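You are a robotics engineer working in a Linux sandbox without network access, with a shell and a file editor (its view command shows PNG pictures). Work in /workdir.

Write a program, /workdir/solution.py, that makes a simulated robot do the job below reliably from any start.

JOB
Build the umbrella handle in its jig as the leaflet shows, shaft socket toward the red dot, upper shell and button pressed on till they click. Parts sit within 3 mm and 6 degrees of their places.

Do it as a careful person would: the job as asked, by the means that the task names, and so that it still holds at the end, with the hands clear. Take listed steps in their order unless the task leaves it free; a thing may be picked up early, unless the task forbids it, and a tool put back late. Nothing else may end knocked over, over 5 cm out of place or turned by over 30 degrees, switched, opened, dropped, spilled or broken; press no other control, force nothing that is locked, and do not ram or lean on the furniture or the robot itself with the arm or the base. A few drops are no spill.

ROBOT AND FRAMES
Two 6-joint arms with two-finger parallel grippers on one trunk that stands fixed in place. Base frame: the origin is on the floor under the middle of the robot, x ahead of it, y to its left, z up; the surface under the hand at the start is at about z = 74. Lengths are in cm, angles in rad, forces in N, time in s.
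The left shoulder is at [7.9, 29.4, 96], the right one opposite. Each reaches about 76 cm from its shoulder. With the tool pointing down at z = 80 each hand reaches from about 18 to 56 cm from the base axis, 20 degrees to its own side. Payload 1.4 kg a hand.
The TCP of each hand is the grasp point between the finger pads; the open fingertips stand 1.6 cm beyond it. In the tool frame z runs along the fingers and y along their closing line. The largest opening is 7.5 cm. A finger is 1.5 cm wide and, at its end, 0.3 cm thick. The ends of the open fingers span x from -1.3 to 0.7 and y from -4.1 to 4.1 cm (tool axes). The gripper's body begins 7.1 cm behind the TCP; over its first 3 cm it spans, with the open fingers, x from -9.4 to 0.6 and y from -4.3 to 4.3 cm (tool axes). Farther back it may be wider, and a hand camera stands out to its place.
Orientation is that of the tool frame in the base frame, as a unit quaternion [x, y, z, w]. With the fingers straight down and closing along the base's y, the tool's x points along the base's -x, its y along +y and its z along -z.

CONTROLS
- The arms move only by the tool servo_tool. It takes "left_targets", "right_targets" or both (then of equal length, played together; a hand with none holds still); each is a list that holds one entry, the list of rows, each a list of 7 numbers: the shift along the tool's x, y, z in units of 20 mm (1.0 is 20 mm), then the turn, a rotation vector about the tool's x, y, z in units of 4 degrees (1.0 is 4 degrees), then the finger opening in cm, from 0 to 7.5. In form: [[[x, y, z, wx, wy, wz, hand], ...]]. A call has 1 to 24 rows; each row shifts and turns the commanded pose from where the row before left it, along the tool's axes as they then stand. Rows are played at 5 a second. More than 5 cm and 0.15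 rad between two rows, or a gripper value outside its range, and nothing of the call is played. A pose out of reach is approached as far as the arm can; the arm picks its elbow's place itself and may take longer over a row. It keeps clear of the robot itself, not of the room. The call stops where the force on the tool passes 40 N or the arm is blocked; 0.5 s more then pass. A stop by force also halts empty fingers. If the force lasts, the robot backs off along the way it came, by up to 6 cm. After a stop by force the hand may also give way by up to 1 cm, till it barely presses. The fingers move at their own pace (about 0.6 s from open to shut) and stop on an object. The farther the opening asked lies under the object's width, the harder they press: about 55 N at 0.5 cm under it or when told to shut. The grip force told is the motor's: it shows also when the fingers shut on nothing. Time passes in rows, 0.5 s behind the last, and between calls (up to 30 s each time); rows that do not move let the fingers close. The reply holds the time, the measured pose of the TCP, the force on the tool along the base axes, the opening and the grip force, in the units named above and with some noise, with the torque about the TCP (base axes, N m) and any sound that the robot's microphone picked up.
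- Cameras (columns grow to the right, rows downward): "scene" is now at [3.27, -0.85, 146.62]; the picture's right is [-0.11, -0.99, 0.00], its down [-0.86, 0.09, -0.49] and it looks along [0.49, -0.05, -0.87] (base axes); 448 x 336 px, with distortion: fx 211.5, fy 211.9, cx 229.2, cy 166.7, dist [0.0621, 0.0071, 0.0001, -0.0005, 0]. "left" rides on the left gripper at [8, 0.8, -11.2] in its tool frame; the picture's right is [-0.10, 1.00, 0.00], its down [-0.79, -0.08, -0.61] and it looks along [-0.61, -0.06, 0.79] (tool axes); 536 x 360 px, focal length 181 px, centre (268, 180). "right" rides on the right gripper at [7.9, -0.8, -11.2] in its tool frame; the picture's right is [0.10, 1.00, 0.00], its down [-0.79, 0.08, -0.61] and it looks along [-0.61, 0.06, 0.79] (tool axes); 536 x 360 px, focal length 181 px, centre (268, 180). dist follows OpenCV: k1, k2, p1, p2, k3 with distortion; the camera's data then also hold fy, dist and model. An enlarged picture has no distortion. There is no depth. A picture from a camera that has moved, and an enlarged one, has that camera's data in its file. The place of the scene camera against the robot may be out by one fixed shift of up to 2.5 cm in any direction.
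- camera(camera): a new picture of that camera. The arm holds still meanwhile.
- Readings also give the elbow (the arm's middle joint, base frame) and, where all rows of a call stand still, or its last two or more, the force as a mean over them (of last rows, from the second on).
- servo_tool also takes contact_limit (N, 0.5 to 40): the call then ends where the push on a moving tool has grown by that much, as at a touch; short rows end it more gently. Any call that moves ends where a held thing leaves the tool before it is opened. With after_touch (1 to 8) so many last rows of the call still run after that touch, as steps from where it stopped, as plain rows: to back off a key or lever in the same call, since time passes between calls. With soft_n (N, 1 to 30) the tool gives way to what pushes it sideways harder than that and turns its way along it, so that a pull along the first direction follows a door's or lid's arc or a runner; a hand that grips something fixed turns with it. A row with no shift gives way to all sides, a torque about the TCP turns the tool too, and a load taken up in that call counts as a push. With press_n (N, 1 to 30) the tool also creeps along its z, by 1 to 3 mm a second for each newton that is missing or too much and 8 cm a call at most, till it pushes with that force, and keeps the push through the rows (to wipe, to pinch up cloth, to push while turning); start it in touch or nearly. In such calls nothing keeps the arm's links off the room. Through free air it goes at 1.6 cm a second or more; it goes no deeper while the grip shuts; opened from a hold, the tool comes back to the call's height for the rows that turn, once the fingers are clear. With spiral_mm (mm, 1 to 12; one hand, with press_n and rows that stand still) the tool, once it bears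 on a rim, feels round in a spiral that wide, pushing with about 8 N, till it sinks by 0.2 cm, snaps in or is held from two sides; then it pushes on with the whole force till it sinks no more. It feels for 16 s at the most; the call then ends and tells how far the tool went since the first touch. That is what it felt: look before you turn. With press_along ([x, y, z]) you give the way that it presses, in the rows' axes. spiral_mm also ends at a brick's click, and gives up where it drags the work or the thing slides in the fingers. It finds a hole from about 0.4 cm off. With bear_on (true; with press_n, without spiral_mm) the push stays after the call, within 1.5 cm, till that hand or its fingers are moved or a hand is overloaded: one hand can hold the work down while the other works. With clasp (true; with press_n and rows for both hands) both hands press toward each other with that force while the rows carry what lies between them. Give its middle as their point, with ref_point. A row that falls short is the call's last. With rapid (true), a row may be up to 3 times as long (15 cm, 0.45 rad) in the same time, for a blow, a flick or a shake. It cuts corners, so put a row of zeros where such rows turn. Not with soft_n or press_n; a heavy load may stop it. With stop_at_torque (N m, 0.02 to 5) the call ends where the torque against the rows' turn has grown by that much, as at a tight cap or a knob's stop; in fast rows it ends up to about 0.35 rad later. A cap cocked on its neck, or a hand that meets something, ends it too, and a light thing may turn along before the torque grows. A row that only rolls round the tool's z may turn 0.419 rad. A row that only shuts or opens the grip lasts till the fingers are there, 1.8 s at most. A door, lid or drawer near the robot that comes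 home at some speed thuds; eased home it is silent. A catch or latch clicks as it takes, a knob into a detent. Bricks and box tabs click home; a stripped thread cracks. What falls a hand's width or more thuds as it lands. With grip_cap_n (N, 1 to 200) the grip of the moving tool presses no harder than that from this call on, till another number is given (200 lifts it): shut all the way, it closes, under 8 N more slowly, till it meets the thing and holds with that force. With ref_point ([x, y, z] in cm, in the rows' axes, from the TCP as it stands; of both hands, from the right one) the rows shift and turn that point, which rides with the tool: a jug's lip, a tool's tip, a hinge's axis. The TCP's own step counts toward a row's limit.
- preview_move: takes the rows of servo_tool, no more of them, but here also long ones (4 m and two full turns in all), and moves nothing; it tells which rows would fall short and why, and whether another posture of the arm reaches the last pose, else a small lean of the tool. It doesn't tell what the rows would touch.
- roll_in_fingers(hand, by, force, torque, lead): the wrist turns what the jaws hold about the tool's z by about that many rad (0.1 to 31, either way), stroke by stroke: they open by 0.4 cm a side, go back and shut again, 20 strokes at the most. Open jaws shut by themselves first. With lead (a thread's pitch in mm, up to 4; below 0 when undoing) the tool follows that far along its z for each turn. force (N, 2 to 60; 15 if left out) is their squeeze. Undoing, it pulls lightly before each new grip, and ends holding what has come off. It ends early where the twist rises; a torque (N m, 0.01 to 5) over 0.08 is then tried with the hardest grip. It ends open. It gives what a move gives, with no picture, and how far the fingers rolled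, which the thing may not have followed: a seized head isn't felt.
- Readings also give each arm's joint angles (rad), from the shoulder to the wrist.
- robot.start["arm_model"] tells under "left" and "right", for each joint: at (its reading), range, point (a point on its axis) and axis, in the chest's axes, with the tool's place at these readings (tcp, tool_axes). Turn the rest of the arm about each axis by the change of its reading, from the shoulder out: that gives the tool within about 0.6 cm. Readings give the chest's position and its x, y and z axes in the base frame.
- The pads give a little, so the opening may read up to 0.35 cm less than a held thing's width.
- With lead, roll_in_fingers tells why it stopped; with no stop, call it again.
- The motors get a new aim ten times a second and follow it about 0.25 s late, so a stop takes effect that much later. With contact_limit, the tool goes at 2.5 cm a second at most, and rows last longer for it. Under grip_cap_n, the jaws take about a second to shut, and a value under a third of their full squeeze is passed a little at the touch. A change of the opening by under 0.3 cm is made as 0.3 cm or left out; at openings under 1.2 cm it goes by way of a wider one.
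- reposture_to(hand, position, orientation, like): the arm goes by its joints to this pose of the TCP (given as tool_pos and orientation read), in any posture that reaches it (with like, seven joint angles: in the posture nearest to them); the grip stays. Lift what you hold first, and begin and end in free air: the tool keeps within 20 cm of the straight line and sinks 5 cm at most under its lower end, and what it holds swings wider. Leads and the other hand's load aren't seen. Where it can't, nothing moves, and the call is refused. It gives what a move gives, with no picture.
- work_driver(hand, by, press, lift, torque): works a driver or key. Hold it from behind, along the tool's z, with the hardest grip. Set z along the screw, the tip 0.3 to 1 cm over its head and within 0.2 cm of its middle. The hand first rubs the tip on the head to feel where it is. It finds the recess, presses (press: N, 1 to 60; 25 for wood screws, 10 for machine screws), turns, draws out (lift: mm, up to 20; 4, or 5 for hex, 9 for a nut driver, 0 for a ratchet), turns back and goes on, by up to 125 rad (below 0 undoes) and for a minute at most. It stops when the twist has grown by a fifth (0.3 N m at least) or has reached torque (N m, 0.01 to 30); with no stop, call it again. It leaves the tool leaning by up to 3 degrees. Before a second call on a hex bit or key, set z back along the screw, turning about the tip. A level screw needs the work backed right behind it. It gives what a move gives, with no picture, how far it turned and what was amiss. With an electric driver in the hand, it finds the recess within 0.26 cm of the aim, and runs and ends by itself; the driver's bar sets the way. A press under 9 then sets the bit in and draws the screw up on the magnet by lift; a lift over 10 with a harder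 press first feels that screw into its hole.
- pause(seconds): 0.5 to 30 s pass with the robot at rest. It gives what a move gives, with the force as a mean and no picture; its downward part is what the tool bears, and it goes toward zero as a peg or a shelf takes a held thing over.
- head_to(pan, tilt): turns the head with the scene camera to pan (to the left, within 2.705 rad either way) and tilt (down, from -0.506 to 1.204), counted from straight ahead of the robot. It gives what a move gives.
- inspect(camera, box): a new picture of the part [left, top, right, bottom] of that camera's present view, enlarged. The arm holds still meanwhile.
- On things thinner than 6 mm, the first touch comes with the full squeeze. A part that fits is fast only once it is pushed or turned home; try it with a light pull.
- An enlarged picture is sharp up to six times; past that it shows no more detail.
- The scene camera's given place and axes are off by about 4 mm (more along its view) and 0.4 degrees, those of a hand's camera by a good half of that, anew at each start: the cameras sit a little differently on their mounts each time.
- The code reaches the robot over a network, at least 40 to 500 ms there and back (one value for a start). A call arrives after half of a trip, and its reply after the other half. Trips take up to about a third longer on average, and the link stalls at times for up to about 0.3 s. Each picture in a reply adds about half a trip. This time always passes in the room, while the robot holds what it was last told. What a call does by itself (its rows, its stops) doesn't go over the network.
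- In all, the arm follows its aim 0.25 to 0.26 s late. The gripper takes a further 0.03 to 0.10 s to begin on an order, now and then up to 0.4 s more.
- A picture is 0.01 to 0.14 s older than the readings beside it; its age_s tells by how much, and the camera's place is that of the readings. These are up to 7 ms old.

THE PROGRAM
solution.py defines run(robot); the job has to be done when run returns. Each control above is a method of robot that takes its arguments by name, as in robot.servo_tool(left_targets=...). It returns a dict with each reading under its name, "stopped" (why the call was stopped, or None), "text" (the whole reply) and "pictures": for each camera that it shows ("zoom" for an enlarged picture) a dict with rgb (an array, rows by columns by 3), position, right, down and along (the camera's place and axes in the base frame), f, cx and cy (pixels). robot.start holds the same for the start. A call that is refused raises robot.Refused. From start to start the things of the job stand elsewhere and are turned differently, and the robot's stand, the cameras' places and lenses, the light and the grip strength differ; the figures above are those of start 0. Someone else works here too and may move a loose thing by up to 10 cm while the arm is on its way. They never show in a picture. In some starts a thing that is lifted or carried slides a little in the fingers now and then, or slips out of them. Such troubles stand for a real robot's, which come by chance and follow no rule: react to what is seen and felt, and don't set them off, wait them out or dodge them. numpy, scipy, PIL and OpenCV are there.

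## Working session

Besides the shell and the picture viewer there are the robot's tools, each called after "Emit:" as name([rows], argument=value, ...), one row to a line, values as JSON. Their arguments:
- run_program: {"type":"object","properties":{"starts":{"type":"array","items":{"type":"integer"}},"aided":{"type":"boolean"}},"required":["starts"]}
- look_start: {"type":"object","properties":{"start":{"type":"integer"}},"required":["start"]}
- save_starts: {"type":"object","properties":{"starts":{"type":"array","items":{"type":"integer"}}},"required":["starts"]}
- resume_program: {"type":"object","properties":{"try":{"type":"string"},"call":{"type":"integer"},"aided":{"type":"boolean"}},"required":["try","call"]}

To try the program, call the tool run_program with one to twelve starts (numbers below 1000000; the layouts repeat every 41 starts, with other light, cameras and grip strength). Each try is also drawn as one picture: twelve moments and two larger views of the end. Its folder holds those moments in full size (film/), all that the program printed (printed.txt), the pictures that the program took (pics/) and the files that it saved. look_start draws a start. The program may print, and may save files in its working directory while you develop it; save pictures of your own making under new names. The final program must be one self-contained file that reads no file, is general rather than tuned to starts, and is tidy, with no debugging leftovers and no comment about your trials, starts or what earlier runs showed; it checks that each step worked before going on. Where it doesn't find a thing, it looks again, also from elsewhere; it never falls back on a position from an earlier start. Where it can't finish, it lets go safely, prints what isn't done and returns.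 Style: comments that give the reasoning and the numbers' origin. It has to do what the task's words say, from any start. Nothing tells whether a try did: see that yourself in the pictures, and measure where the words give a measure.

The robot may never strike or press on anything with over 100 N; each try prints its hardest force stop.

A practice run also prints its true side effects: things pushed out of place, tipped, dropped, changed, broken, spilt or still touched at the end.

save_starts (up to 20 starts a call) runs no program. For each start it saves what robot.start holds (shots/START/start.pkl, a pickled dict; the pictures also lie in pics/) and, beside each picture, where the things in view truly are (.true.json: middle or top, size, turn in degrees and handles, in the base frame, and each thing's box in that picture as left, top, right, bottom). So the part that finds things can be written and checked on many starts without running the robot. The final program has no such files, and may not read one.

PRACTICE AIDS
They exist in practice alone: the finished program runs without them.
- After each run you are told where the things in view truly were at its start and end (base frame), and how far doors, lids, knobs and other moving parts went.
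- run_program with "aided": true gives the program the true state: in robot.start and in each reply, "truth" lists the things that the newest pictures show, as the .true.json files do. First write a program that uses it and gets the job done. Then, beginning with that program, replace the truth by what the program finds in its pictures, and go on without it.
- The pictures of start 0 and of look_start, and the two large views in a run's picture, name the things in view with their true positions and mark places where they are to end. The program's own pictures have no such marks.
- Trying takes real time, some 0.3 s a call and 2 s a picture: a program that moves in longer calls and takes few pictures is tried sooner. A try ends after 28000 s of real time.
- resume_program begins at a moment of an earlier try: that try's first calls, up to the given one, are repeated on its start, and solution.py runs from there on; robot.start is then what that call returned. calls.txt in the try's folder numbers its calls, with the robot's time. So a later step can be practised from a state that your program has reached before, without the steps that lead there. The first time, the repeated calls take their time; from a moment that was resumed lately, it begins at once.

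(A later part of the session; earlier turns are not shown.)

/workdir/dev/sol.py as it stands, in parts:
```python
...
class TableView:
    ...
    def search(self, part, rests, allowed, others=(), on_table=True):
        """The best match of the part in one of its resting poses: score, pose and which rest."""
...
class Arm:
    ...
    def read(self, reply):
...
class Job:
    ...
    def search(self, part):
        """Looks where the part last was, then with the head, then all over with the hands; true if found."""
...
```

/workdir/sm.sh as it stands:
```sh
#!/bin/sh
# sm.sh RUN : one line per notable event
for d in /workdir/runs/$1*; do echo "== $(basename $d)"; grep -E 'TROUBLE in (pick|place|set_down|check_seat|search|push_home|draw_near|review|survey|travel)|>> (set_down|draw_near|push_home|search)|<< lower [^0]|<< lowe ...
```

Emit:
run_program(starts=[44,45,47,49,50,51,53,54,55,56])

```text
start 44: the program ran to its end; ended at 1184 s after 706 calls; force stops 0; side effects: none; picture: runs/036_start44/film.png
truly, at the start (base frame, cm): blue lower shell middle [33.1, 6.1, 75.2], turned 151.0 degrees; cream shaft socket middle [46.1, -0.8, 75.0], turned -135.0 degrees; steel spring middle [42.3, 3.0, 74.4], turned -144.0 degrees; white catch middle [47.2, -12.8, 74.5], turned 72.0 degrees; yellow lock block middle [35.5, 23.0, 74.8], turned 150.0 degrees; black strap eye middle [44.9, 24.3, 74.5], turned 150.0 degrees; blue upper shell middle [52.5, -7.5, 75.0], turned -88.0 degrees; leaflet middle [65.3, 22.7, 87.3], turned -47.0 degrees
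truly, at the end (base frame, cm): blue lower shell middle [51.3, 11.0, 76.2], turned -45.0 degrees; cream shaft socket middle [54.0, 8.3, 76.4], turned -45.0 degrees; white catch middle [51.5, 10.8, 76.8], turned -48.0 degrees; yellow lock block middle [49.6, 12.7, 76.2], turned -45.0 degrees; black strap eye middle [47.7, 14.5, 75.9], turned -45.0 degrees; blue upper shell middle [51.3, 11.0, 77.4], turned -45.0 degrees; red button middle [51.1, 11.2, 78.6], turned 164.0 degrees
truly, parts that move: light switch rocker turns from -7 (shut) to 7 (open) degrees: 7 at the start, 7 to 7 on the way, 7 at the end; small brown carton left bottom flap turns from 90 (shut) to 0 (open) degrees: 0 at the start, 0 to 0 on the way, 0 at the end; small brown carton front bottom flap turns from 90 (shut) to 0 (open) degrees: 0 at the start, 0 to 0 on the way, 0 at the end; small brown carton left wall turns from 90 (shut) to 0 (open) degrees: 2 at the start, 2 to 2 on the way, 2 at the end; small brown carton left top flap turns from 90 (shut) to 0 (open) degrees: 0 at the start, 0 to 0 on the way, 0 at the end
button: the right arm was stopped: stopped in row 8 (right hand): the arm was blocked (hand on something outside); the commanded pose is now the measured one
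The handle is built.
calls 706 clock 1184 real 1489 cpu 128

start 45: the program ran to its end; ended at 1122 s after 643 calls; force stops 0; side effects: none; picture: runs/036_start45/film.png
truly, at the start (base frame, cm): blue lower shell middle [42.7, 8.5, 75.2], turned 90.0 degrees; cream shaft socket middle [46.9, -10.6, 75.0], turned 147.0 degrees; yellow lock block middle [46.2, -16.8, 74.8], turned -122.0 degrees; black strap eye middle [47.4, -28.2, 74.5], turned 48.0 degrees; blue upper shell middle [39.3, -2.7, 75.0], turned -62.0 degrees; red button middle [40.1, -17.3, 74.6], turned 120.0 degrees; leaflet middle [65.0, 9.7, 87.3], turned -47.0 degrees
truly, at the end (base frame, cm): blue lower shell middle [51.3, -3.2, 76.2], turned -45.0 degrees; cream shaft socket middle [54.0, -5.8, 76.4], turned -45.0 degrees; yellow lock block middle [49.6, -1.4, 76.2], turned -45.0 degrees; black strap eye middle [47.8, 0.4, 75.9], turned -44.0 degrees; blue upper shell middle [51.3, -3.2, 77.4], turned -45.0 degrees; red button middle [51.1, -3.0, 78.6], turned 139.0 degrees
truly, parts that move: light switch rocker turns from -7 (shut) to 7 (open) degrees: 7 at the start, 7 to 7 on the way, 7 at the end; small brown carton left bottom flap turns from 90 (shut) to 0 (open) degrees: 0 at the start, 0 to 0 on the way, 0 at the end; small brown carton left top flap turns from 90 (shut) to 0 (open) degrees: 0 at the start, 0 to 0 on the way, 0 at the end; small brown carton left wall turns from 90 (shut) to 0 (open) degrees: 2 at the start, 2 to 2 on the way, 2 at the end; small brown carton front bottom flap turns from 90 (shut) to 0 (open) degrees: 0 at the start, 0 to 0 on the way, 0 at the end
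The handle is built.
calls 643 clock 1121 real 1409 cpu 130

start 47: the program ran to its end; ended at 751 s after 466 calls; force stops 0; side effects: none; picture: runs/036_start47/film.png
truly, at the start (base frame, cm): blue lower shell middle [48.2, 19.2, 75.2], turned -168.0 degrees; cream shaft socket middle [29.7, 23.6, 75.0], turned 55.0 degrees; steel spring middle [43.9, -14.6, 74.4], turned -161.0 degrees; white catch middle [21.6, -11.8, 74.5], turned 51.0 degrees; yellow lock block middle [34.0, 13.2, 74.8], turned -83.0 degrees; black strap eye middle [42.5, -8.7, 74.5], turned -35.0 degrees; blue upper shell middle [34.7, 4.6, 75.0], turned -76.0 degrees; red button middle [29.4, -5.2, 74.6], turned -159.0 degrees; blue parts box middle [28.0, -31.0, 76.0], turned -86.0 degrees; yellow parts box middle [38.0, -31.0, 76.0], turned -93.0 degrees; green parts box middle [48.0, -31.0, 76.0], turned -88.0 degrees; leaflet middle [65.6, 0.2, 87.3], turned -90.0 degrees
truly, at the end (base frame, cm): blue lower shell middle [44.0, 6.5, 76.2], turned -90.0 degrees; cream shaft socket middle [43.9, 2.8, 76.4], turned -90.0 degrees; steel spring middle [44.0, 6.8, 75.8], turned -159.0 degrees; white catch middle [44.0, 6.3, 76.8], turned -91.0 degrees; yellow lock block middle [44.0, 8.9, 76.2], turned -90.0 degrees; black strap eye middle [44.0, 11.5, 75.9], turned -91.0 degrees; blue upper shell middle [44.0, 6.5, 77.4], turned -91.0 degrees; red button middle [44.0, 6.8, 78.6], turned -133.0 degrees; small brown carton left bottom flap middle [29.0, -51.5, 74.9], turned to 0.0 degrees (shut 90.0, open 0.0); small brown carton front bottom flap middle [28.6, -55.0, 74.2], turned to 0.0 degrees (shut 90.0, open 0.0); blue parts box middle [28.0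, -31.0, 76.0], turned -86.0 degrees; small brown carton left wall middle [38.0, -51.5, 74.9], turned to 2.0 degrees (shut 90.0, open 0.0); small brown carton back bottom flap middle [28.6, -72.0, 75.2], turned to 0.0 degrees (shut 90.0, open 0.0); yellow parts box middle [38.0, -31.0, 76.0], turned -93.0 degrees; small brown carton back wall middle [38.0, -72.0, 75.2], turned to 178.0 degrees (shut 90.0, open 0.0); small brown carton left top flap middle [47.0, -51.5, 74.9], turned to 0.0 degrees (shut 90.0, open 0.0)
truly, parts that move: small brown carton left bottom flap turns from 90 (shut) to 0 (open) degrees: 0 at the start, 0 to 0 on the way, 0 at the end; small brown carton left wall turns from 90 (shut) to 0 (open) degrees: 2 at the start, 2 to 2 on the way, 2 at the end; small brown carton front bottom flap turns from 90 (shut) to 0 (open) degrees: 0 at the start, 0 to 0 on the way, 0 at the end; small brown carton left top flap turns from 90 (shut) to 0 (open) degrees: 0 at the start, 0 to 0 on the way, 0 at the end; small brown carton back bottom flap turns from 90 (shut) to 0 (open) degrees: 0 at the start, 0 to 0 on the way, 0 at the end; small brown carton back wall turns from 90 (shut) to 0 (open) degrees: 178 at the start, 178 to 178 on the way, 178 at the end; small brown carton front top flap turns from 90 (shut) to 0 (open) degrees: 0 at the start, 0 to 0 on the way, 0 at the end
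The handle is built.
calls 466 clock 751 real 1026 cpu 93

start 49: the program ran to its end; ended at 1041 s after 608 calls; force stops 0; side effects: none; picture: runs/036_start49/film.png
truly, at the start (base frame, cm): blue lower shell middle [36.1, 19.0, 75.2], turned 8.0 degrees; cream shaft socket middle [50.6, -11.0, 75.0], turned 64.0 degrees; white catch middle [39.1, 4.0, 74.5], turned 87.0 degrees; yellow lock block middle [29.1, 6.9, 74.8], turned 170.0 degrees; black strap eye middle [42.2, 25.3, 74.5], turned -45.0 degrees; blue upper shell middle [59.9, -8.9, 75.0], turned 156.0 degrees; red button middle [52.1, 18.5, 74.6], turned -6.0 degrees
truly, at the end (base frame, cm): blue lower shell middle [51.2, 11.0, 76.2], turned -45.0 degrees; cream shaft socket middle [54.0, 8.4, 76.4], turned -45.0 degrees; white catch middle [51.4, 10.9, 76.8], turned -45.0 degrees; yellow lock block middle [49.5, 12.8, 76.2], turned 135.0 degrees; black strap eye middle [47.8, 14.5, 75.9], turned -45.0 degrees; blue upper shell middle [51.2, 11.0, 77.4], turned -45.0 degrees; red button middle [51.0, 11.2, 78.6], turned 16.0 degrees
truly, parts that move: small brown carton left bottom flap turns from 90 (shut) to 0 (open) degrees: 0 at the start, 0 to 0 on the way, 0 at the end; small brown carton front bottom flap turns from 90 (shut) to 0 (open) degrees: 0 at the start, 0 to 0 on the way, 0 at the end; small brown carton left wall turns from 90 (shut) to 0 (open) degrees: 2 at the start, 2 to 2 on the way, 2 at the end; small brown carton left top flap turns from 90 (shut) to 0 (open) degrees: 0 at the start, 0 to 0 on the way, 0 at the end
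The handle is built.
calls 608 clock 1041 real 1355 cpu 117

start 50: the program ran to its end; ended at 912 s after 583 calls; force stops 0; side effects: none; picture: runs/036_start50/film.png
truly, at the start (base frame, cm): blue lower shell middle [42.3, 16.9, 75.2], turned -101.0 degrees; cream shaft socket middle [57.7, 6.9, 75.0], turned 144.0 degrees; steel spring middle [40.8, -5.5, 74.4], turned 44.0 degrees; white catch middle [49.8, -4.5, 74.5], turned -46.0 degrees; yellow lock block middle [47.6, -16.9, 74.8], turned 169.0 degrees; black strap eye middle [33.8, -4.2, 74.5], turned -94.0 degrees; blue upper shell middle [63.2, -12.3, 75.0], turned 109.0 degrees; red button middle [42.8, -2.5, 74.6], turned 105.0 degrees; leaflet middle [70.5, 15.1, 87.3], turned -43.0 degrees
truly, at the end (base frame, cm): blue lower shell middle [51.2, 3.9, 76.2], turned -45.0 degrees; cream shaft socket middle [53.8, 1.2, 76.4], turned -45.0 degrees; steel spring middle [51.0, 4.2, 75.8], turned -149.0 degrees; yellow lock block middle [49.5, 5.7, 76.2], turned 135.0 degrees; black strap eye middle [47.7, 7.5, 75.9], turned -45.0 degrees; blue upper shell middle [51.2, 3.9, 77.4], turned -45.0 degrees; red button middle [51.0, 4.1, 78.6], turned 129.0 degrees
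truly, parts that move: light switch rocker turns from -7 (shut) to 7 (open) degrees: 7 at the start, 7 to 7 on the way, 7 at the end; small brown carton left bottom flap turns from 90 (shut) to 0 (open) degrees: 0 at the start, 0 to 0 on the way, 0 at the end; small brown carton front bottom flap turns from 90 (shut) to 0 (open) degrees: 0 at the start, 0 to 0 on the way, 0 at the end; small brown carton left wall turns from 90 (shut) to 0 (open) degrees: 2 at the start, 2 to 2 on the way, 2 at the end; small brown carton left top flap turns from 90 (shut) to 0 (open) degrees: 0 at the start, 0 to 0 on the way, 0 at the end
The handle is built.
calls 583 clock 912 real 1252 cpu 117

start 51: the program ran to its end; ended at 1131 s after 579 calls; force stops 0; side effects: none; picture: runs/036_start51/film.png
truly, at the start (base frame, cm): blue lower shell middle [36.6, 19.7, 75.2], turned 7.0 degrees; cream shaft socket middle [60.3, -12.7, 75.0], turned -42.0 degrees; steel spring middle [42.2, -10.3, 74.4], turned 87.0 degrees; white catch middle [52.3, -3.6, 74.5], turned 78.0 degrees; yellow lock block middle [24.6, 9.2, 74.8], turned 42.0 degrees; black strap eye middle [62.5, 11.1, 74.5], turned -176.0 degrees; blue upper shell middle [39.6, 3.7, 75.0], turned -159.0 degrees; red button middle [41.7, 13.4, 74.6], turned -54.0 degrees; leaflet middle [67.6, 26.2, 87.3], turned -41.0 degrees
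truly, at the end (base frame, cm): blue lower shell middle [51.3, 11.0, 76.2], turned -45.0 degrees; cream shaft socket middle [53.9, 8.4, 76.4], turned -45.0 degrees; steel spring middle [51.1, 11.3, 75.8], turned 119.0 degrees; white catch middle [51.4, 10.9, 76.8], turned -46.0 degrees; yellow lock block middle [49.5, 12.8, 76.2], turned -45.0 degrees; black strap eye middle [47.8, 14.5, 75.9], turned -45.0 degrees; blue upper shell middle [51.3, 11.0, 77.4], turned -45.0 degrees; red button middle [51.1, 11.2, 78.6], turned -50.0 degrees
truly, parts that move: light switch rocker turns from -7 (shut) to 7 (open) degrees: 7 at the start, 7 to 7 on the way, 7 at the end; small brown carton left bottom flap turns from 90 (shut) to 0 (open) degrees: 0 at the start, 0 to 0 on the way, 0 at the end; small brown carton front bottom flap turns from 90 (shut) to 0 (open) degrees: 0 at the start, 0 to 0 on the way, 0 at the end; small brown carton left wall turns from 90 (shut) to 0 (open) degrees: 2 at the start, 2 to 2 on the way, 2 at the end; small brown carton left top flap turns from 90 (shut) to 0 (open) degrees: 0 at the start, 0 to 0 on the way, 0 at the end
The handle is built.
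calls 579 clock 1131 real 1387 cpu 113

start 53: the program ran to its end; ended at 739 s after 488 calls; force stops 0; side effects: none; picture: runs/036_start53/film.png
truly, at the start (base frame, cm): blue lower shell middle [45.2, 20.2, 75.2], turned -31.0 degrees; cream shaft socket middle [30.4, -17.7, 75.0], turned -180.0 degrees; steel spring middle [37.7, -0.6, 74.4], turned -110.0 degrees; white catch middle [38.1, -13.0, 74.5], turned -67.0 degrees; yellow lock block middle [38.9, -20.3, 74.8], turned 23.0 degrees; black strap eye middle [33.3, 8.7, 74.5], turned -137.0 degrees; blue upper shell middle [46.6, -9.3, 75.0], turned 74.0 degrees; red button middle [34.7, -7.8, 74.6], turned -119.0 degrees; yellow parts box middle [38.0, -31.0, 76.0], turned -93.0 degrees; blue parts box middle [28.0, -31.0, 76.0], turned -86.0 degrees; green parts box middle [48.0, -31.0, 76.0], turned -88.0 degrees; leaflet middle [64.9, 1.4, 87.3], turned -85.0 degrees; small brown carton left wall middle [38.0, -51.5, 74.9], turned to 2.0 degrees (shut 90.0, open 0.0); small brown carton left bottom flap middle [29.0, -51.5, 74.9], turned to 0.0 degrees (shut 90.0, open 0.0); small brown carton left top flap middle [47.0, -51.5, 74.9], turned to 0.0 degrees (shut 90.0, open 0.0); small brown carton middle [38.0, -55.0, 74.2], turned -90.0 degrees
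truly, at the end (base frame, cm): blue lower shell middle [44.0, 6.5, 76.2], turned -90.0 degrees; cream shaft socket middle [44.0, 2.7, 76.4], turned -90.0 degrees; white catch middle [44.0, 6.3, 76.8], turned -89.0 degrees; yellow lock block middle [44.0, 8.9, 76.2], turned 90.0 degrees; black strap eye middle [44.0, 11.4, 75.9], turned -92.0 degrees; blue upper shell middle [44.0, 6.5, 77.4], turned -90.0 degrees; red button middle [44.0, 6.8, 78.6], turned -124.0 degrees; small brown carton left bottom flap middle [29.0, -51.5, 74.9], turned to 0.0 degrees (shut 90.0, open 0.0); small brown carton front bottom flap middle [28.6, -55.0, 74.2], turned to 0.0 degrees (shut 90.0, open 0.0); blue parts box middle [28.0, -31.0, 76.0], turned -86.0 degrees; small brown carton back bottom flap middle [28.6, -72.0, 75.2], turned to 0.0 degrees (shut 90.0, open 0.0); small brown carton left wall middle [38.0, -51.5, 74.9], turned to 2.0 degrees (shut 90.0, open 0.0); small brown carton middle [38.0, -55.0, 74.2], turned -90.0 degrees; small brown carton back wall middle [38.0, -72.0, 75.2], turned to 178.0 degrees (shut 90.0, open 0.0); yellow parts box middle [38.0, -31.0, 76.0], turned -93.0 degrees; small brown carton left top flap middle [47.0, -51.5, 74.9], turned to 0.0 degrees (shut 90.0, open 0.0)
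truly, parts that move: small brown carton left wall turns from 90 (shut) to 0 (open) degrees: 2 at the start, 2 to 2 on the way, 2 at the end; small brown carton left bottom flap turns from 90 (shut) to 0 (open) degrees: 0 at the start, 0 to 0 on the way, 0 at the end; small brown carton left top flap turns from 90 (shut) to 0 (open) degrees: 0 at the start, 0 to 0 on the way, 0 at the end; small brown carton front bottom flap turns from 90 (shut) to 0 (open) degrees: 0 at the start, 0 to 0 on the way, 0 at the end; small brown carton back bottom flap turns from 90 (shut) to 0 (open) degrees: 0 at the start, 0 to 0 on the way, 0 at the end; small brown carton back wall turns from 90 (shut) to 0 (open) degrees: 178 at the start, 178 to 178 on the way, 178 at the end; small brown carton front top flap turns from 90 (shut) to 0 (open) degrees: 0 at the start, 0 to 0 on the way, 0 at the end
The handle is built.
calls 488 clock 739 real 1040 cpu 94

start 54: the program ran to its end; ended at 1019 s after 635 calls; force stops 0; side effects: none; picture: runs/036_start54/film.png
truly, at the start (base frame, cm): blue lower shell middle [37.6, 5.6, 75.2], turned -137.0 degrees; cream shaft socket middle [41.5, -3.8, 75.0], turned -132.0 degrees; white catch middle [59.9, 6.4, 74.5], turned -152.0 degrees; yellow lock block middle [58.6, -2.3, 74.8], turned -161.0 degrees; black strap eye middle [57.2, -12.0, 74.5], turned -149.0 degrees; blue upper shell middle [50.4, 2.7, 75.0], turned -22.0 degrees; red button middle [29.1, 19.5, 74.6], turned 120.0 degrees; leaflet middle [66.2, 25.1, 87.3], turned -52.0 degrees
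truly, at the end (base frame, cm): blue lower shell middle [47.7, 14.5, 76.2], turned -45.0 degrees; cream shaft socket middle [50.4, 11.9, 76.4], turned -45.0 degrees; white catch middle [47.9, 14.4, 76.8], turned -45.0 degrees; black strap eye middle [44.2, 18.1, 75.9], turned -45.0 degrees; blue upper shell middle [47.7, 14.5, 77.4], turned -45.0 degrees; red button middle [47.5, 14.7, 78.6], turned 147.0 degrees
truly, parts that move: small brown carton left bottom flap turns from 90 (shut) to 0 (open) degrees: 0 at the start, 0 to 0 on the way, 0 at the end; small brown carton front bottom flap turns from 90 (shut) to 0 (open) degrees: 0 at the start, 0 to 0 on the way, 0 at the end; small brown carton left wall turns from 90 (shut) to 0 (open) degrees: 2 at the start, 2 to 2 on the way, 2 at the end; small brown carton left top flap turns from 90 (shut) to 0 (open) degrees: 0 at the start, 0 to 0 on the way, 0 at the end
strap eye: the lower shell does not show in its place
lock block: the lock block is not where it was
The handle is built.
calls 635 clock 1019 real 1336 cpu 117

start 55: the program ran to its end; ended at 841 s after 498 calls; force stops 0; side effects: none; picture: runs/036_start55/film.png
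truly, at the start (base frame, cm): blue lower shell middle [36.2, 13.9, 75.2], turned -11.0 degrees; cream shaft socket middle [58.9, 18.3, 75.0], turned -103.0 degrees; steel spring middle [27.5, -12.6, 74.4], turned 27.0 degrees; white catch middle [32.9, 1.6, 74.5], turned -77.0 degrees; yellow lock block middle [51.0, 13.2, 74.8], turned 154.0 degrees; black strap eye middle [38.3, -22.9, 74.5], turned -34.0 degrees; blue upper shell middle [53.1, -14.3, 75.0], turned -110.0 degrees; red button middle [45.4, -12.7, 74.6], turned 167.0 degrees; blue parts box middle [33.0, -36.0, 76.0], turned -86.0 degrees; yellow parts box middle [43.0, -36.0, 76.0], turned -93.0 degrees; green parts box middle [53.0, -36.0, 76.0], turned -88.0 degrees; leaflet middle [68.0, -6.2, 87.3], turned -90.0 degrees
truly, at the end (base frame, cm): blue lower shell middle [49.0, 1.5, 76.2], turned -90.0 degrees; cream shaft socket middle [49.0, -2.3, 76.4], turned -91.0 degrees; steel spring middle [49.0, 1.7, 75.8], turned -162.0 degrees; white catch middle [49.0, 1.3, 76.8], turned -87.0 degrees; yellow lock block middle [49.0, 3.9, 76.2], turned -90.0 degrees; black strap eye middle [49.0, 6.5, 75.9], turned -90.0 degrees; blue upper shell middle [49.0, 1.5, 77.4], turned -90.0 degrees; red button middle [49.0, 1.8, 78.6], turned -128.0 degrees; small brown carton left bottom flap middle [34.0, -56.5, 74.9], turned to 0.0 degrees (shut 90.0, open 0.0); small brown carton front bottom flap middle [33.6, -60.0, 74.2], turned to 0.0 degrees (shut 90.0, open 0.0); blue parts box middle [33.0, -36.0, 76.0], turned -86.0 degrees; small brown carton left wall middle [43.0, -56.5, 74.9], turned to 2.0 degrees (shut 90.0, open 0.0); small brown carton middle [43.0, -60.0, 74.2], turned -90.0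 degrees; small brown carton back bottom flap middle [33.6, -77.0, 75.2], turned to 0.0 degrees (shut 90.0, open 0.0); yellow parts box middle [43.0, -36.0, 76.0], turned -93.0 degrees
truly, parts that move: small brown carton left bottom flap turns from 90 (shut) to 0 (open) degrees: 0 at the start, 0 to 0 on the way, 0 at the end; small brown carton front bottom flap turns from 90 (shut) to 0 (open) degrees: 0 at the start, 0 to 0 on the way, 0 at the end; small brown carton left wall turns from 90 (shut) to 0 (open) degrees: 2 at the start, 2 to 2 on the way, 2 at the end; small brown carton left top flap turns from 90 (shut) to 0 (open) degrees: 0 at the start, 0 to 0 on the way, 0 at the end; small brown carton back bottom flap turns from 90 (shut) to 0 (open) degrees: 0 at the start, 0 to 0 on the way, 0 at the end; small brown carton back wall turns from 90 (shut) to 0 (open) degrees: 178 at the start, 178 to 178 on the way, 178 at the end; small brown carton front top flap turns from 90 (shut) to 0 (open) degrees: 0 at the start, 0 to 0 on the way, 0 at the end
The handle is built.
calls 498 clock 841 real 1142 cpu 98

start 56: the program ran to its end; ended at 936 s after 582 calls; force stops 0; side effects: none; picture: runs/036_start56/film.png
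truly, at the start (base frame, cm): blue lower shell middle [27.4, 6.8, 75.2], turned 152.0 degrees; cream shaft socket middle [49.5, 17.7, 75.0], turned 75.0 degrees; white catch middle [40.2, -15.5, 74.5], turned -60.0 degrees; yellow lock block middle [32.2, 20.8, 74.8], turned -43.0 degrees; black strap eye middle [39.7, -3.2, 74.5], turned -165.0 degrees; blue upper shell middle [49.9, -4.9, 75.0], turned -37.0 degrees; red button middle [30.3, 15.5, 74.6], turned -137.0 degrees; leaflet middle [61.7, 25.6, 87.3], turned -47.0 degrees; blue parts box middle [59.4, -26.9, 76.0], turned -41.0 degrees
truly, at the end (base frame, cm): blue lower shell middle [44.2, 11.0, 76.2], turned -45.0 degrees; cream shaft socket middle [46.9, 8.4, 76.4], turned -45.0 degrees; white catch middle [44.4, 10.9, 76.8], turned -41.0 degrees; yellow lock block middle [42.5, 12.8, 76.2], turned -45.0 degrees; black strap eye middle [40.7, 14.5, 75.9], turned -44.0 degrees; blue upper shell middle [44.2, 11.0, 77.4], turned -45.0 degrees; red button middle [44.0, 11.2, 78.6], turned -105.0 degrees
truly, parts that move: small brown carton left bottom flap turns from 90 (shut) to 0 (open) degrees: 0 at the start, 0 to 0 on the way, 0 at the end; small brown carton left wall turns from 90 (shut) to 0 (open) degrees: 2 at the start, 2 to 2 on the way, 2 at the end; small brown carton front bottom flap turns from 90 (shut) to 0 (open) degrees: 0 at the start, 0 to 0 on the way, 0 at the end; small brown carton left top flap turns from 90 (shut) to 0 (open) degrees: 0 at the start, 0 to 0 on the way, 0 at the end; small brown carton front top flap turns from 90 (shut) to 0 (open) degrees: 0 at the start, 0 to 0 on the way, 0 at the end
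strap eye: the strap eye is not where it was
The handle is built.
calls 582 clock 936 real 1298 cpu 119
```

```bash
cd /workdir; cp -r src bak/src_7; ./sm.sh 036 | cut -c1-420; n=$(grep -n 'was blocked' runs/036_start44/log.txt | head -1 | cut -d: -f1); sed -n "$((n-14)),$((n+22))p" runs/036_start44/log.txt | sed -E 's/  */ /g' | cut -c1-200; grep 'was blocked' runs/036_start44/log.txt | head -1 | sed -E 's/.*\] pos/pos/'
```

```text
== 036_start44
47 |0|;62 set_down lower shell right;75 lower 0.28;133 lower 0.57;135 sweep False 0.0
140 |1|
192 |2|;207 set_down strap eye left
270 |3|
320 |4|
364 |5|;382 set_down catch right
470 |6|;491 set_down upper shell right;503 lower 0.3;563 snap@13N
569 |7|;622 servo_tool right {} STOP stopped in row 8 (right hand): the arm was blocked (hand on something outside); t;625 set_down button right;696 snap@8N;
== 036_start45
49 |0|;68 set_down lower shell left;139 lower 0.43;140 sweep True -0.21;147 lower 0.66;149 sweep False 0.01
154 |1|;174 set_down shaft socket right
249 |2|
296 |3|
342 |4|;342 draw_near spring right [ 75.5 -16.4  76. ];374 lower 0.27
425 |5|;439 set_down catch right
530 |6|;587 snap@11N
593 |7|;633 snap@10N;
== 036_start47
48 |0|;96 lower 0.56;98 sweep False 0.01
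103 |1|
145 |2|
188 |3|
231 |4|;277 lower 0.84
299 |5|
360 |6|;407 snap@12N
413 |7|;458 snap@10N;
== 036_start49
47 |0|;95 lower 0.58;97 sweep False 0.01
102 |1|;120 set_down shaft socket right;132 lower 0.47
186 |2|
228 |3|;262 lower 0.29;263 sweep True -0.49
270 |4|
314 |5|;329 set_down catch left;343 lower 0.27
409 |6|;428 set_down upper shell right;442 lower 0.4;498 snap@13N
504 |7|;566 push_home button;596 lower 0.96;601 snap@9N;
== 036_start50
49 |0|;100 lower 0.55;102 sweep False 0.04
107 |1|;125 set_down shaft socket left
191 |2|
240 |3|
285 |4|
332 |5|
402 |6|;420 set_down upper shell right;432 lower 0.47;489 snap@12N
495 |7|;546 push_home button;571 lower 0.99;576 snap@8N;
== 036_start51
45 |0|;94 lower 0.6;96 sweep False 0.02
101 |1|
151 |2|;151 draw_near strap eye left [63.3 10.2 76.7];203 set_down strap eye left
267 |3|
310 |4|
361 |5|;382 set_down catch right
466 |6|;524 snap@15N
530 |7|;570 snap@8N;
== 036_start53
48 |0|;91 lower 0.53;93 sweep False 0.02
98 |1|
145 |2|
189 |3|
232 |4|
279 |5|
334 |6|;387 snap@12N
393 |7|;454 push_home button;477 lower 0.94;482 snap@9N;
== 036_start54
38 |0|;87 lower 0.5;89 sweep False 0.02
94 |1|
142 |2|;168 set_down strap eye right;182 lower 0.3;238 place the lower shell does not show in its place;241 set_down strap eye left
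310 |3|;318 pick the lock block is not where it was;320 search lock block;336 set_down lock block right;352 lower 0.45
401 |4|
443 |5|;464 set_down catch left;476 lower 0.33
536 |6|;585 snap@13N
591 |7|;627 snap@9N;
== 036_start55
38 |0|;88 lower 0.52;90 sweep False 0.03
95 |1|
141 |2|;189 lower 0.94;190 sweep True -0.68
198 |3|
236 |4|
289 |5|
349 |6|;367 set_down upper shell right;380 lower 0.28;436 snap@14N
442 |7|;488 snap@8N;
== 036_start56
36 |0|;57 set_down lower shell right;73 lower 0.28;130 lower 0.47;132 sweep False 0.02
137 |1|
189 |2|;194 pick the strap eye is not where it was;196 search strap eye;219 set_down strap eye right;277 lower 0.83;278 sweep True -0.46
285 |3|
321 |4|;366 lower 0.58;396 lower 0.82;397 sweep True -0.53
405 |5|
464 |6|;514 snap@14N
520 |7|;573 snap@8N;
[ 612 1013.1] #317 right button ok sup 0.75 col 0.31 share 0.55 chi 1.3 d 15 off [-0.021 0.014 -0.076] [3.3 5. 0.5] 
[ 612 1013.1] watch rel [-0.066 0.058 0.299] [ 0.3 6.3 60.6]
[ 613 1015.2] gl r [51.02 10.95 80.2 ] r-a [0.18 0.11 0.62] dq [ 0 -9 -3 1 0 -1] F [0.56, 0.63, 0.43] gap 1.66 rel [-0.058 0.096 0.148] [ 0.6 6.2 60.8]
[ 614 1016.5] gl r [51. 11.03 80.1 ] r-a [0.29 0.22 0.67] dq [ 0 -6 -8 0 2 -1] F [1.22, 1.21, 0.55] gap 1.66 rel [-0.124 0.151 0.054] [ 0.8 6. 60.7]
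[ 614 1016.5] << lower 0.0
[ 615 1016.5] #318 right upper shell ok sup 0.82 col 0.61 share 0.88 chi 0.9 d 15 off [-0.111 0.008 0.007] [ 0. -0. 0.1] 
[ 615 1016.5] #319 right button ok sup 0.73 col 0.24 share 0.47 chi 0.2 d 15 off [-0.012 -0.007 0.002] [-0. -0.1 0.3] 
[ 615 1016.5] watch rel [-0.012 0.131 0.049] [ 0.9 5.9 60.9]
[ 616 1019.0] gl r [51.06 10.94 80.05] r-a [0.73 0.66 1.42] dq [ 0 -13 -10 -21 1 0] F [-1.38, -1.77, 1.59] gap 1.66 rel [-0.015 0.111 0.006] [ 0.8 5.9 60.9]
[ 617 1021.3] gl r [51.02 10.89 79.99] r-a [1.46 1.31 2.77] dq [ 0 -27 -22 -37 2 0] F [-1.14, -1.15, 3.41] gap 1.66 rel [-0.009 0.035 -0.061] [ 0.6 6.1 60.9]
[ 618 1023.6] gl r [51.01 10.86 79.93] r-a [2.25 2.01 4.06] dq [ 0 -41 -29 -61 7 1] F [-0.32, 0.21, 5.18] gap 1.66 rel [ 0.008 0.002 -0.123] [ 0.5 6.1 60.8]
[ 619 1025.9] gl r [50.97 10.83 79.85] r-a [3.06 2.74 5.3 ] dq [ 0 -56 -34 -87 10 1] F [0.41, 0.65, 7.54] gap 1.66 rel [-0. -0.036 -0.195] [ 0.5 6.1 60.7]
[ 620 1028.1] gl r [50.93 10.83 79.81] r-a [3.87 3.52 6.51] dq [ 1 -69 -49 -102 11 1] F [0.21, -0.04, 9.15] gap 1.66 rel [-0.031 -0.077 -0.243] [ 0.3 6.2 60.8]
[ 621 1030.4] gl r [50.93 10.74 79.75] r-a [4.76 4.24 7.65] dq [ 0 -84 -55 -125 12 0] F [-0.9, -0.23, 11.18] gap 1.66 rel [ 0.029 -0.147 -0.309] [ 0.2 6.3 60.8]
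[ 622 1033.2] servo_tool right {} STOP stopped in row 8 (right hand): the arm was blocked (hand on something outside); the commanded pose is now the measured one ['stops so far: 1', 'stopped in row 8 
[ 622 1033.2] >> recover button
[ 623 1035.1] servo_tool right {} ['stops so far: 1'] pos [50.88, 10.76, 80.08] F [0.25, 0.35, 0.34] gap 1.66 36.6
[ 623 1035.1] gl r [51.23 10.95 80.14] r-a [-0.19 -0.16 -0.19] dq [ 0 0 1 10 -1 0] F [0.25, 0.35, 0.34] gap 1.66 rel [0.1 0.249 0.099] [ 1.1 5.6 60.6]
[ 624 1036.0] servo_tool right {} ['stops so far: 1'] pos [50.75, 10.66, 80.13] F [-0.9, -1.7, 0.0] gap 1.66 36.3
[ 624 1036.0] gl r [51.11 10.85 80.19] r-a [-0.28 -0.23 -0.35] dq [ 0 0 5 8 -4 -2] F None gap 1.66 rel [0.078 0.061 0.139] [ 0.3 6.2 60.8]
[ 625 1038.2] servo_tool right {} ['stops so far: 1'] pos [50.44, 10.32, 81.66] F [-0.54, -0.23, -0.99] gap 1.66 36.5
[ 625 1038.2] gl r [50.81 10.52 81.73] r-a [-0.59 -0.57 -1.32] dq [ 0 12 10 17 -3 -1] F [-0.54, -0.23, -0.99] gap 1.66 rel [ 0.109 -0.448 1.655] [-0.9 7. 60.5]
[ 625 1038.2] >> set_down button right
[ 625 1038.2] >> travel right [46. 4.9 77.8]
[ 626 1041.1] reposture_to right {'hand': 'right', 'position': [51.02805367607686, 10.894462295830953, 82.98], 'like': [0.763, 0.991, 0.0, 1.122, 0.342, 1.712, 0.182], 'orientation': [-0.2419658852151
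[ 627 1046.6] servo_tool right {} ['stops so far: 1'] pos [46.03, 5.53, 80.11] F [3.4, 3.1, -0.8] gap 1.66 36.4
[ 628 1052.1] servo_tool right {} ['stops so far: 1'] pos [45.71, 4.6, 77.95] F [0.8, 0.8, -1.4] gap 1.66 36.9
[ 629 1053.2] servo_tool right {} ['stops so far: 1'] pos [45.64, 4.68, 77.93] F [-1.05, -0.46, 0.23] gap 1.66 36.6
[ 630 1053.2] #320 right button ok sup 0.77 col 0.42 share 0.75 chi 1.1 d 15 off [0.007 0.001 0.067] [-2. -4. 0.2] 
[ 631 1055.8] servo_tool right {} ['stops so far: 1'] pos [45.68, 4.79, 76.9] F [-1.92, -1.22, 0.56] gap 1.66 35.9
[ 631 1055.8] gl r [46.17 4.94 76.94] r-a [ 0.02 -0.06 0.16] dq [ 0 -7 10 -9 1 -2] F [-1.92, -1.22, 0.56] gap 1.66 
[ 632 1057.1] servo_tool right {} ['stops so far: 1'] pos [45.72, 4.84, 76.65] F [-2.31, -1.66, 1.07] gap 1.66 36.9
[ 632 1057.1] gl r [46.22 4.99 76.69] r-a [ 0.07 -0.05 0.13] dq [ 0 -5 6 -7 2 -1] F [-2.31, -1.66, 1.07] gap 1.66 
[ 633 1058.4] servo_tool right {} ['stops so far: 1'] pos [45.67, 4.81, 76.5] F [-1.37, -1.29, 0.96] gap 1.66 36.7
[ 633 1058.4] gl r [46.17 4.96 76.54] r-a [ 0.05 -0.09 0.2 ] dq [ 0 -8 7 -4 3 -2] F [-1.37, -1.29, 0.96] gap 1.66 
[ 634 1059.7] servo_tool right {} ['stops so far: 1'] pos [45.6, 4.81, 76.22] F [-1.18, -0.82, 0.84] gap 1.66 36.8
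[ 634 1059.7] gl r [46.1 4.96 76.25] r-a [-0.01 -0.11 0.14] dq [ 0 -7 7 -1 2 -1] F [-1.18, -0.82, 0.84] gap 1.66 
pos [51.07, 10.92, 80.27] F [-1.94, -1.09, 13.56] gap 1.66 36.6
```

```bash
cd /workdir; python - <<'P'
import re,glob,numpy as np
rows=[]
for f in sorted(glob.glob('runs/029*/log.txt')+glob.glob('runs/03[26]*/log.txt')):
    L=open(f).read().splitlines(); step=None; best={}; mode='held'
    for l in L:
        m=re.search(r'CHECKPOINT (\d)',l)
        if m: step=int(m.group(1)); mode='held'
        if 'push_home' in l: mode='push'
        m=re.search(r' gl . .*r-a \[([^\]]*)\] dq \[([^\]]*)\] F \[([^\]]*)\]',l)
        if m and step in (6,7):
            ra=np.array(m.group(1).split(),float); dq=np.array(m.group(2).split(),int); F=np.array(m.group(3).split(','),float)
            k=(step,mode)
            if np.linalg.norm(ra)>best.get(k,(0,))[0]: best[k]=(round(np.linalg.norm(ra),1),np.abs(dq).max(),round(F[2]))
    print(f.split('/')[1][4:],' '.join(f'{k[0]}{k[1][0]}:{v[0]}cm/{v[1]}/{v[2]}N' for k,v in best.items()))
P
```

```text
start1 6h:6.7cm/82/13N 7h:7.2cm/88/10N
start2 6h:7.0cm/91/13N 7h:5.9cm/58/9N
start20 6h:6.6cm/83/13N 7h:5.0cm/63/10N
start22 6h:3.5cm/55/10N 7h:3.7cm/57/10N
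start25 
start28 6h:6.4cm/86/13N 7h:6.0cm/88/10N
start32 6h:5.3cm/70/13N 7h:6.1cm/100/7N
start34 
start37 6h:6.6cm/79/11N 7h:8.9cm/121/16N 7p:5.4cm/79/9N
start38 6h:4.9cm/72/14N 7h:3.1cm/64/10N
start39 6h:5.4cm/76/12N 7h:6.1cm/89/15N 7p:3.8cm/53/10N
start5 6h:5.0cm/72/13N 7h:3.5cm/55/9N
start34 6h:7.3cm/88/13N 7h:8.1cm/109/15N 7p:10.1cm/141/18N
start41 6h:4.4cm/48/8N 7h:5.0cm/63/9N
start48 6h:4.2cm/99/14N 7h:2.9cm/48/8N
start52 6h:6.3cm/85/13N 7h:5.3cm/58/9N
start57 6h:5.2cm/63/10N 7h:8.0cm/109/15N
start58 6h:4.3cm/79/14N 7h:3.5cm/56/10N
start61 6h:7.4cm/92/12N 7h:7.1cm/92/12N 7p:6.1cm/77/10N
start66 
start71 6h:6.7cm/74/13N 7h:5.1cm/59/9N
start78 
start44 6h:5.2cm/79/14N 7h:10.0cm/125/11N
start45 6h:7.5cm/77/12N 7h:4.8cm/65/10N
start47 6h:4.0cm/76/13N 7h:3.6cm/59/10N
start49 6h:5.2cm/81/13N 7h:6.0cm/82/14N 7p:3.9cm/62/10N
start50 6h:6.8cm/91/13N 7h:7.6cm/105/14N 7p:4.6cm/71/9N
start51 6h:5.8cm/93/15N 7h:4.2cm/55/9N
start53 6h:4.4cm/74/13N 7h:4.9cm/81/15N 7p:2.9cm/56/10N
start54 6h:5.3cm/68/13N 7h:2.9cm/45/10N
start55 6h:7.1cm/90/14N 7h:5.2cm/66/8N
start56 6h:6.9cm/84/14N 7h:2.9cm/46/8N
```

```bash
cd /workdir; for s in 036_start54 032_start48; do n=$(grep -n 'TROUBLE in place' runs/$s/log.txt | head -1 | cut -d: -f1); sed -n "$((n-24)),$((n))p" runs/$s/log.txt | grep -v 'watch rel' | sed -E 's/dq \[[^]]*\]//; s/  */ /g; s/([0-9]\.[0-9][0-9])[0-9]/\1/g' | cut -c1-150; done
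```

```text
[ 225 382.0] gl l [42.86 18.55 78.46] r-a [0.03 0.16 0.02] F [-1.15, 0.58, 0.44] gap 1.68 rel [-0.07 0.04 1.20] [0.2 0.2 0.4]
[ 226 382.0] #103 left lower shell ok sup 0.82 col 0.67 share 0.23 chi 0.5 d 20 off [-0.03 -0.03 -0.03] [-0. 0.1 -0. ] 
[ 226 382.0] #104 left strap eye ok sup 0.94 col 0.53 share 0.71 chi 0.0 d 16 off [0. 0.00 0.00] [ 0. -0. 0.] 
[ 227 383.8] gl l [42.97 18.5 78.48] r-a [0.12 0.17 0.24] F [0.08, 0.15, 0.63] gap 1.68 rel [0.04 0.09 1.23] [ 0.3 -0.1 0.5]
[ 228 383.8] #105 left lower shell ok sup 0.89 col 0.70 share 0.23 chi 0.2 d 20 off [0.02 0.00 0.02] [ 0. -0. 0.] 
[ 228 383.8] #106 left strap eye ok sup 0.95 col 0.53 share 0.71 chi 0.1 d 16 off [-0.00 -0.00 0.00] [ 0.1 0. -0.1] 
[ 229 385.6] gl l [42.97 18.49 78.23] r-a [0.18 0.17 0.23] F [1.42, -0.7, 0.07] gap 1.68 rel [0.06 0.06 0.98] [ 0.1 -0.3 -0. ]
[ 230 385.6] #107 left lower shell ok sup 0.87 col 0.72 share 0.22 chi 0.1 d 19 off [-0.00 0.01 0.01] [-0. -0. 0.] 
[ 230 385.6] #108 left strap eye ok sup 0.95 col 0.46 share 0.70 chi 0.0 d 16 off [-0. 0. 0.00] [ 0. -0. -0.] 
[ 231 387.5] gl l [42.86 18.5 78.11] r-a [0.13 0.2 0.33] F [0.54, -0.16, 0.35] gap 1.68 rel [-0.03 0.00 0.85] [ 0.2 -0.2 -0.1]
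[ 232 387.5] #109 left lower shell ok sup 0.81 col 0.33 share 0.24 chi 0.1 d 19 off [-0.01 -0.00 -0.00] [-0. 0. -0.] 
[ 232 387.5] #110 left strap eye ok sup 0.91 col 0.51 share 0.68 chi 0.3 d 16 off [-0.00 0.00 -0.00] [-0.1 0.1 0.1] 
[ 233 389.3] gl l [42.97 18.46 78.01] r-a [0.23 0.18 0.45] F [0.51, -0.02, 0.8] gap 1.68 rel [0.08 0.05 0.75] [ 0.2 -0.3 -0. ]
[ 234 390.5] gl l [42.96 18.45 77.8 ] r-a [0.28 0.16 0.46] F [0.09, 0.0, 0.58] gap 1.68 rel [0.08 0.04 0.54] [ 0.2 -0.3 -0. ]
[ 235 391.8] gl l [42.82 18.51 77.48] r-a [0.19 0.21 0.44] F [-0.17, 0.17, 1.0] gap 1.68 rel [-0.06 -0.01 0.23] [ 0.2 -0.2 -0. ]
[ 236 393.1] gl l [42.85 18.52 77.25] r-a [0.2 0.24 0.48] F [-1.19, 0.73, 2.58] gap 1.68 rel [-0.04 0.01 -0.00] [ 0.1 -0.2 -0. ]
[ 236 393.1] << lower 0.0
[ 237 393.1] #111 left lower shell BAD sup 0.50 col 0.08 share 0.25 chi 11.6 d 19 off [-0.32 -0.27 -0.32] [-0.4 0.7 -0.1] 
[ 238 393.1] #112 left lower shell BAD sup 0.61 col 0.09 share 0.24 chi 9.9 d 19 off [-0.45 -0.30 -0.41] [-0.1 0.2 -0.1] 
[ 238 393.1] << TROUBLE in place the lower shell does not show in its place
[ 256 442.6] gl l [40.26 22.37 78.41] r-a [0.04 0.11 0.22] F [-0.74, 0.39, -0.25] gap 1.71 rel [-0.11 0.04 1.22] [0.1 0.2 0.4]
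[ 257 442.6] #107 left lower shell ok sup 0.92 col 0.94 share 0.26 chi 0.0 d 20 off [-0.00 -0.00 0.00] [-0. 0. -0.] 
[ 257 442.6] #108 left strap eye ok sup 0.91 col 0.43 share 0.69 chi 0.0 d 16 off [-0. 0. -0.00] [0. 0. 0.] 
[ 258 444.3] gl l [40.28 22.36 78.41] r-a [0.03 0.16 0.22] F [-0.01, -0.18, 0.1] gap 1.71 rel [-0.09 0.04 1.22] [0.1 0.2 0.3]
[ 259 444.3] #109 left lower shell ok sup 0.90 col 0.93 share 0.27 chi 0.1 d 20 off [ 0.00 -0.01 0.00] [-0. 0. -0.] 
[ 259 444.3] #110 left strap eye ok sup 0.92 col 0.41 share 0.69 chi 0.0 d 16 off [ 0. 0. -0.00] [ 0.1 -0. 0. ] 
[ 260 446.1] gl l [40.39 22.21 78.36] r-a [0.12 0.06 0.39] F [1.35, -0.34, 0.49] gap 1.71 rel [0.10 0.02 1.17] [ 0.3 -0.1 0.1]
[ 261 446.1] #111 left lower shell ok sup 0.90 col 0.70 share 0.25 chi 0.2 d 20 off [0.01 0.02 0.00] [ 0. -0. 0.] 
[ 261 446.1] #112 left strap eye ok sup 0.91 col 0.41 share 0.69 chi 0.3 d 16 off [0. 0.00 0.00] [ 0.1 -0.2 -0. ] 
[ 262 447.9] gl l [40.34 22.22 78.17] r-a [0.12 0.05 0.43] F [-0.99, 0.47, 0.55] gap 1.71 rel [ 0.04 -0.01 0.99] [ 0.2 -0.1 -0.2]
[ 263 447.9] #113 left lower shell ok sup 0.90 col 0.62 share 0.26 chi 0.2 d 19 off [-0.01 0.02 -0.00] [0. 0. 0.] 
[ 263 447.9] #114 left strap eye ok sup 0.91 col 0.37 share 0.69 chi 0.1 d 16 off [-0.00 0. 0. ] [0.1 0.1 0.1] 
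[ 264 449.6] gl l [40.39 22.24 77.93] r-a [0.17 0.05 0.41] F [-0.62, -0.23, 0.45] gap 1.71 rel [0.06 0.03 0.75] [ 0.3 -0. -0.1]
[ 265 450.8] gl l [40.31 22.24 77.72] r-a [0.13 0.03 0.42] F [-0.51, 0.28, 0.63] gap 1.71 rel [ 0.02 -0.02 0.54] [ 0.2 -0.2 -0.2]
[ 266 452.1] gl l [40.31 22.28 77.41] r-a [0.13 0.05 0.41] F [0.14, 0.1, 0.66] gap 1.71 rel [-0.01 0.00 0.23] [ 0.3 -0. -0.2]
[ 267 453.3] gl l [40.31 22.3 77.37] r-a [0.12 0.08 0.56] F [-1.24, 0.67, 1.65] gap 1.71 rel [-0.02 0.01 0.19] [ 0.3 -0. -0.2]
[ 268 454.6] gl l [40.31 22.23 77.33] r-a [0.11 0.02 0.66] F [-1.64, 0.65, 2.61] gap 1.71 rel [ 0.02 -0.03 0.15] [ 0.3 -0. -0.3]
[ 268 454.6] << lower 0.0
[ 269 454.6] #115 left lower shell BAD sup 0.35 col 0.06 share 0.28 chi 9.0 d 19 off [-0.29 -0.28 -0.27] [-0.4 0.6 -0.2] 
[ 270 454.6] #116 left lower shell BAD sup 0.42 col 0.06 share 0.23 chi 10.1 d 19 off [-0.40 -0.39 -0.41] [ 0.1 0.8 -0.2] 
[ 270 454.6] << TROUBLE in place the lower shell does not show in its place
```

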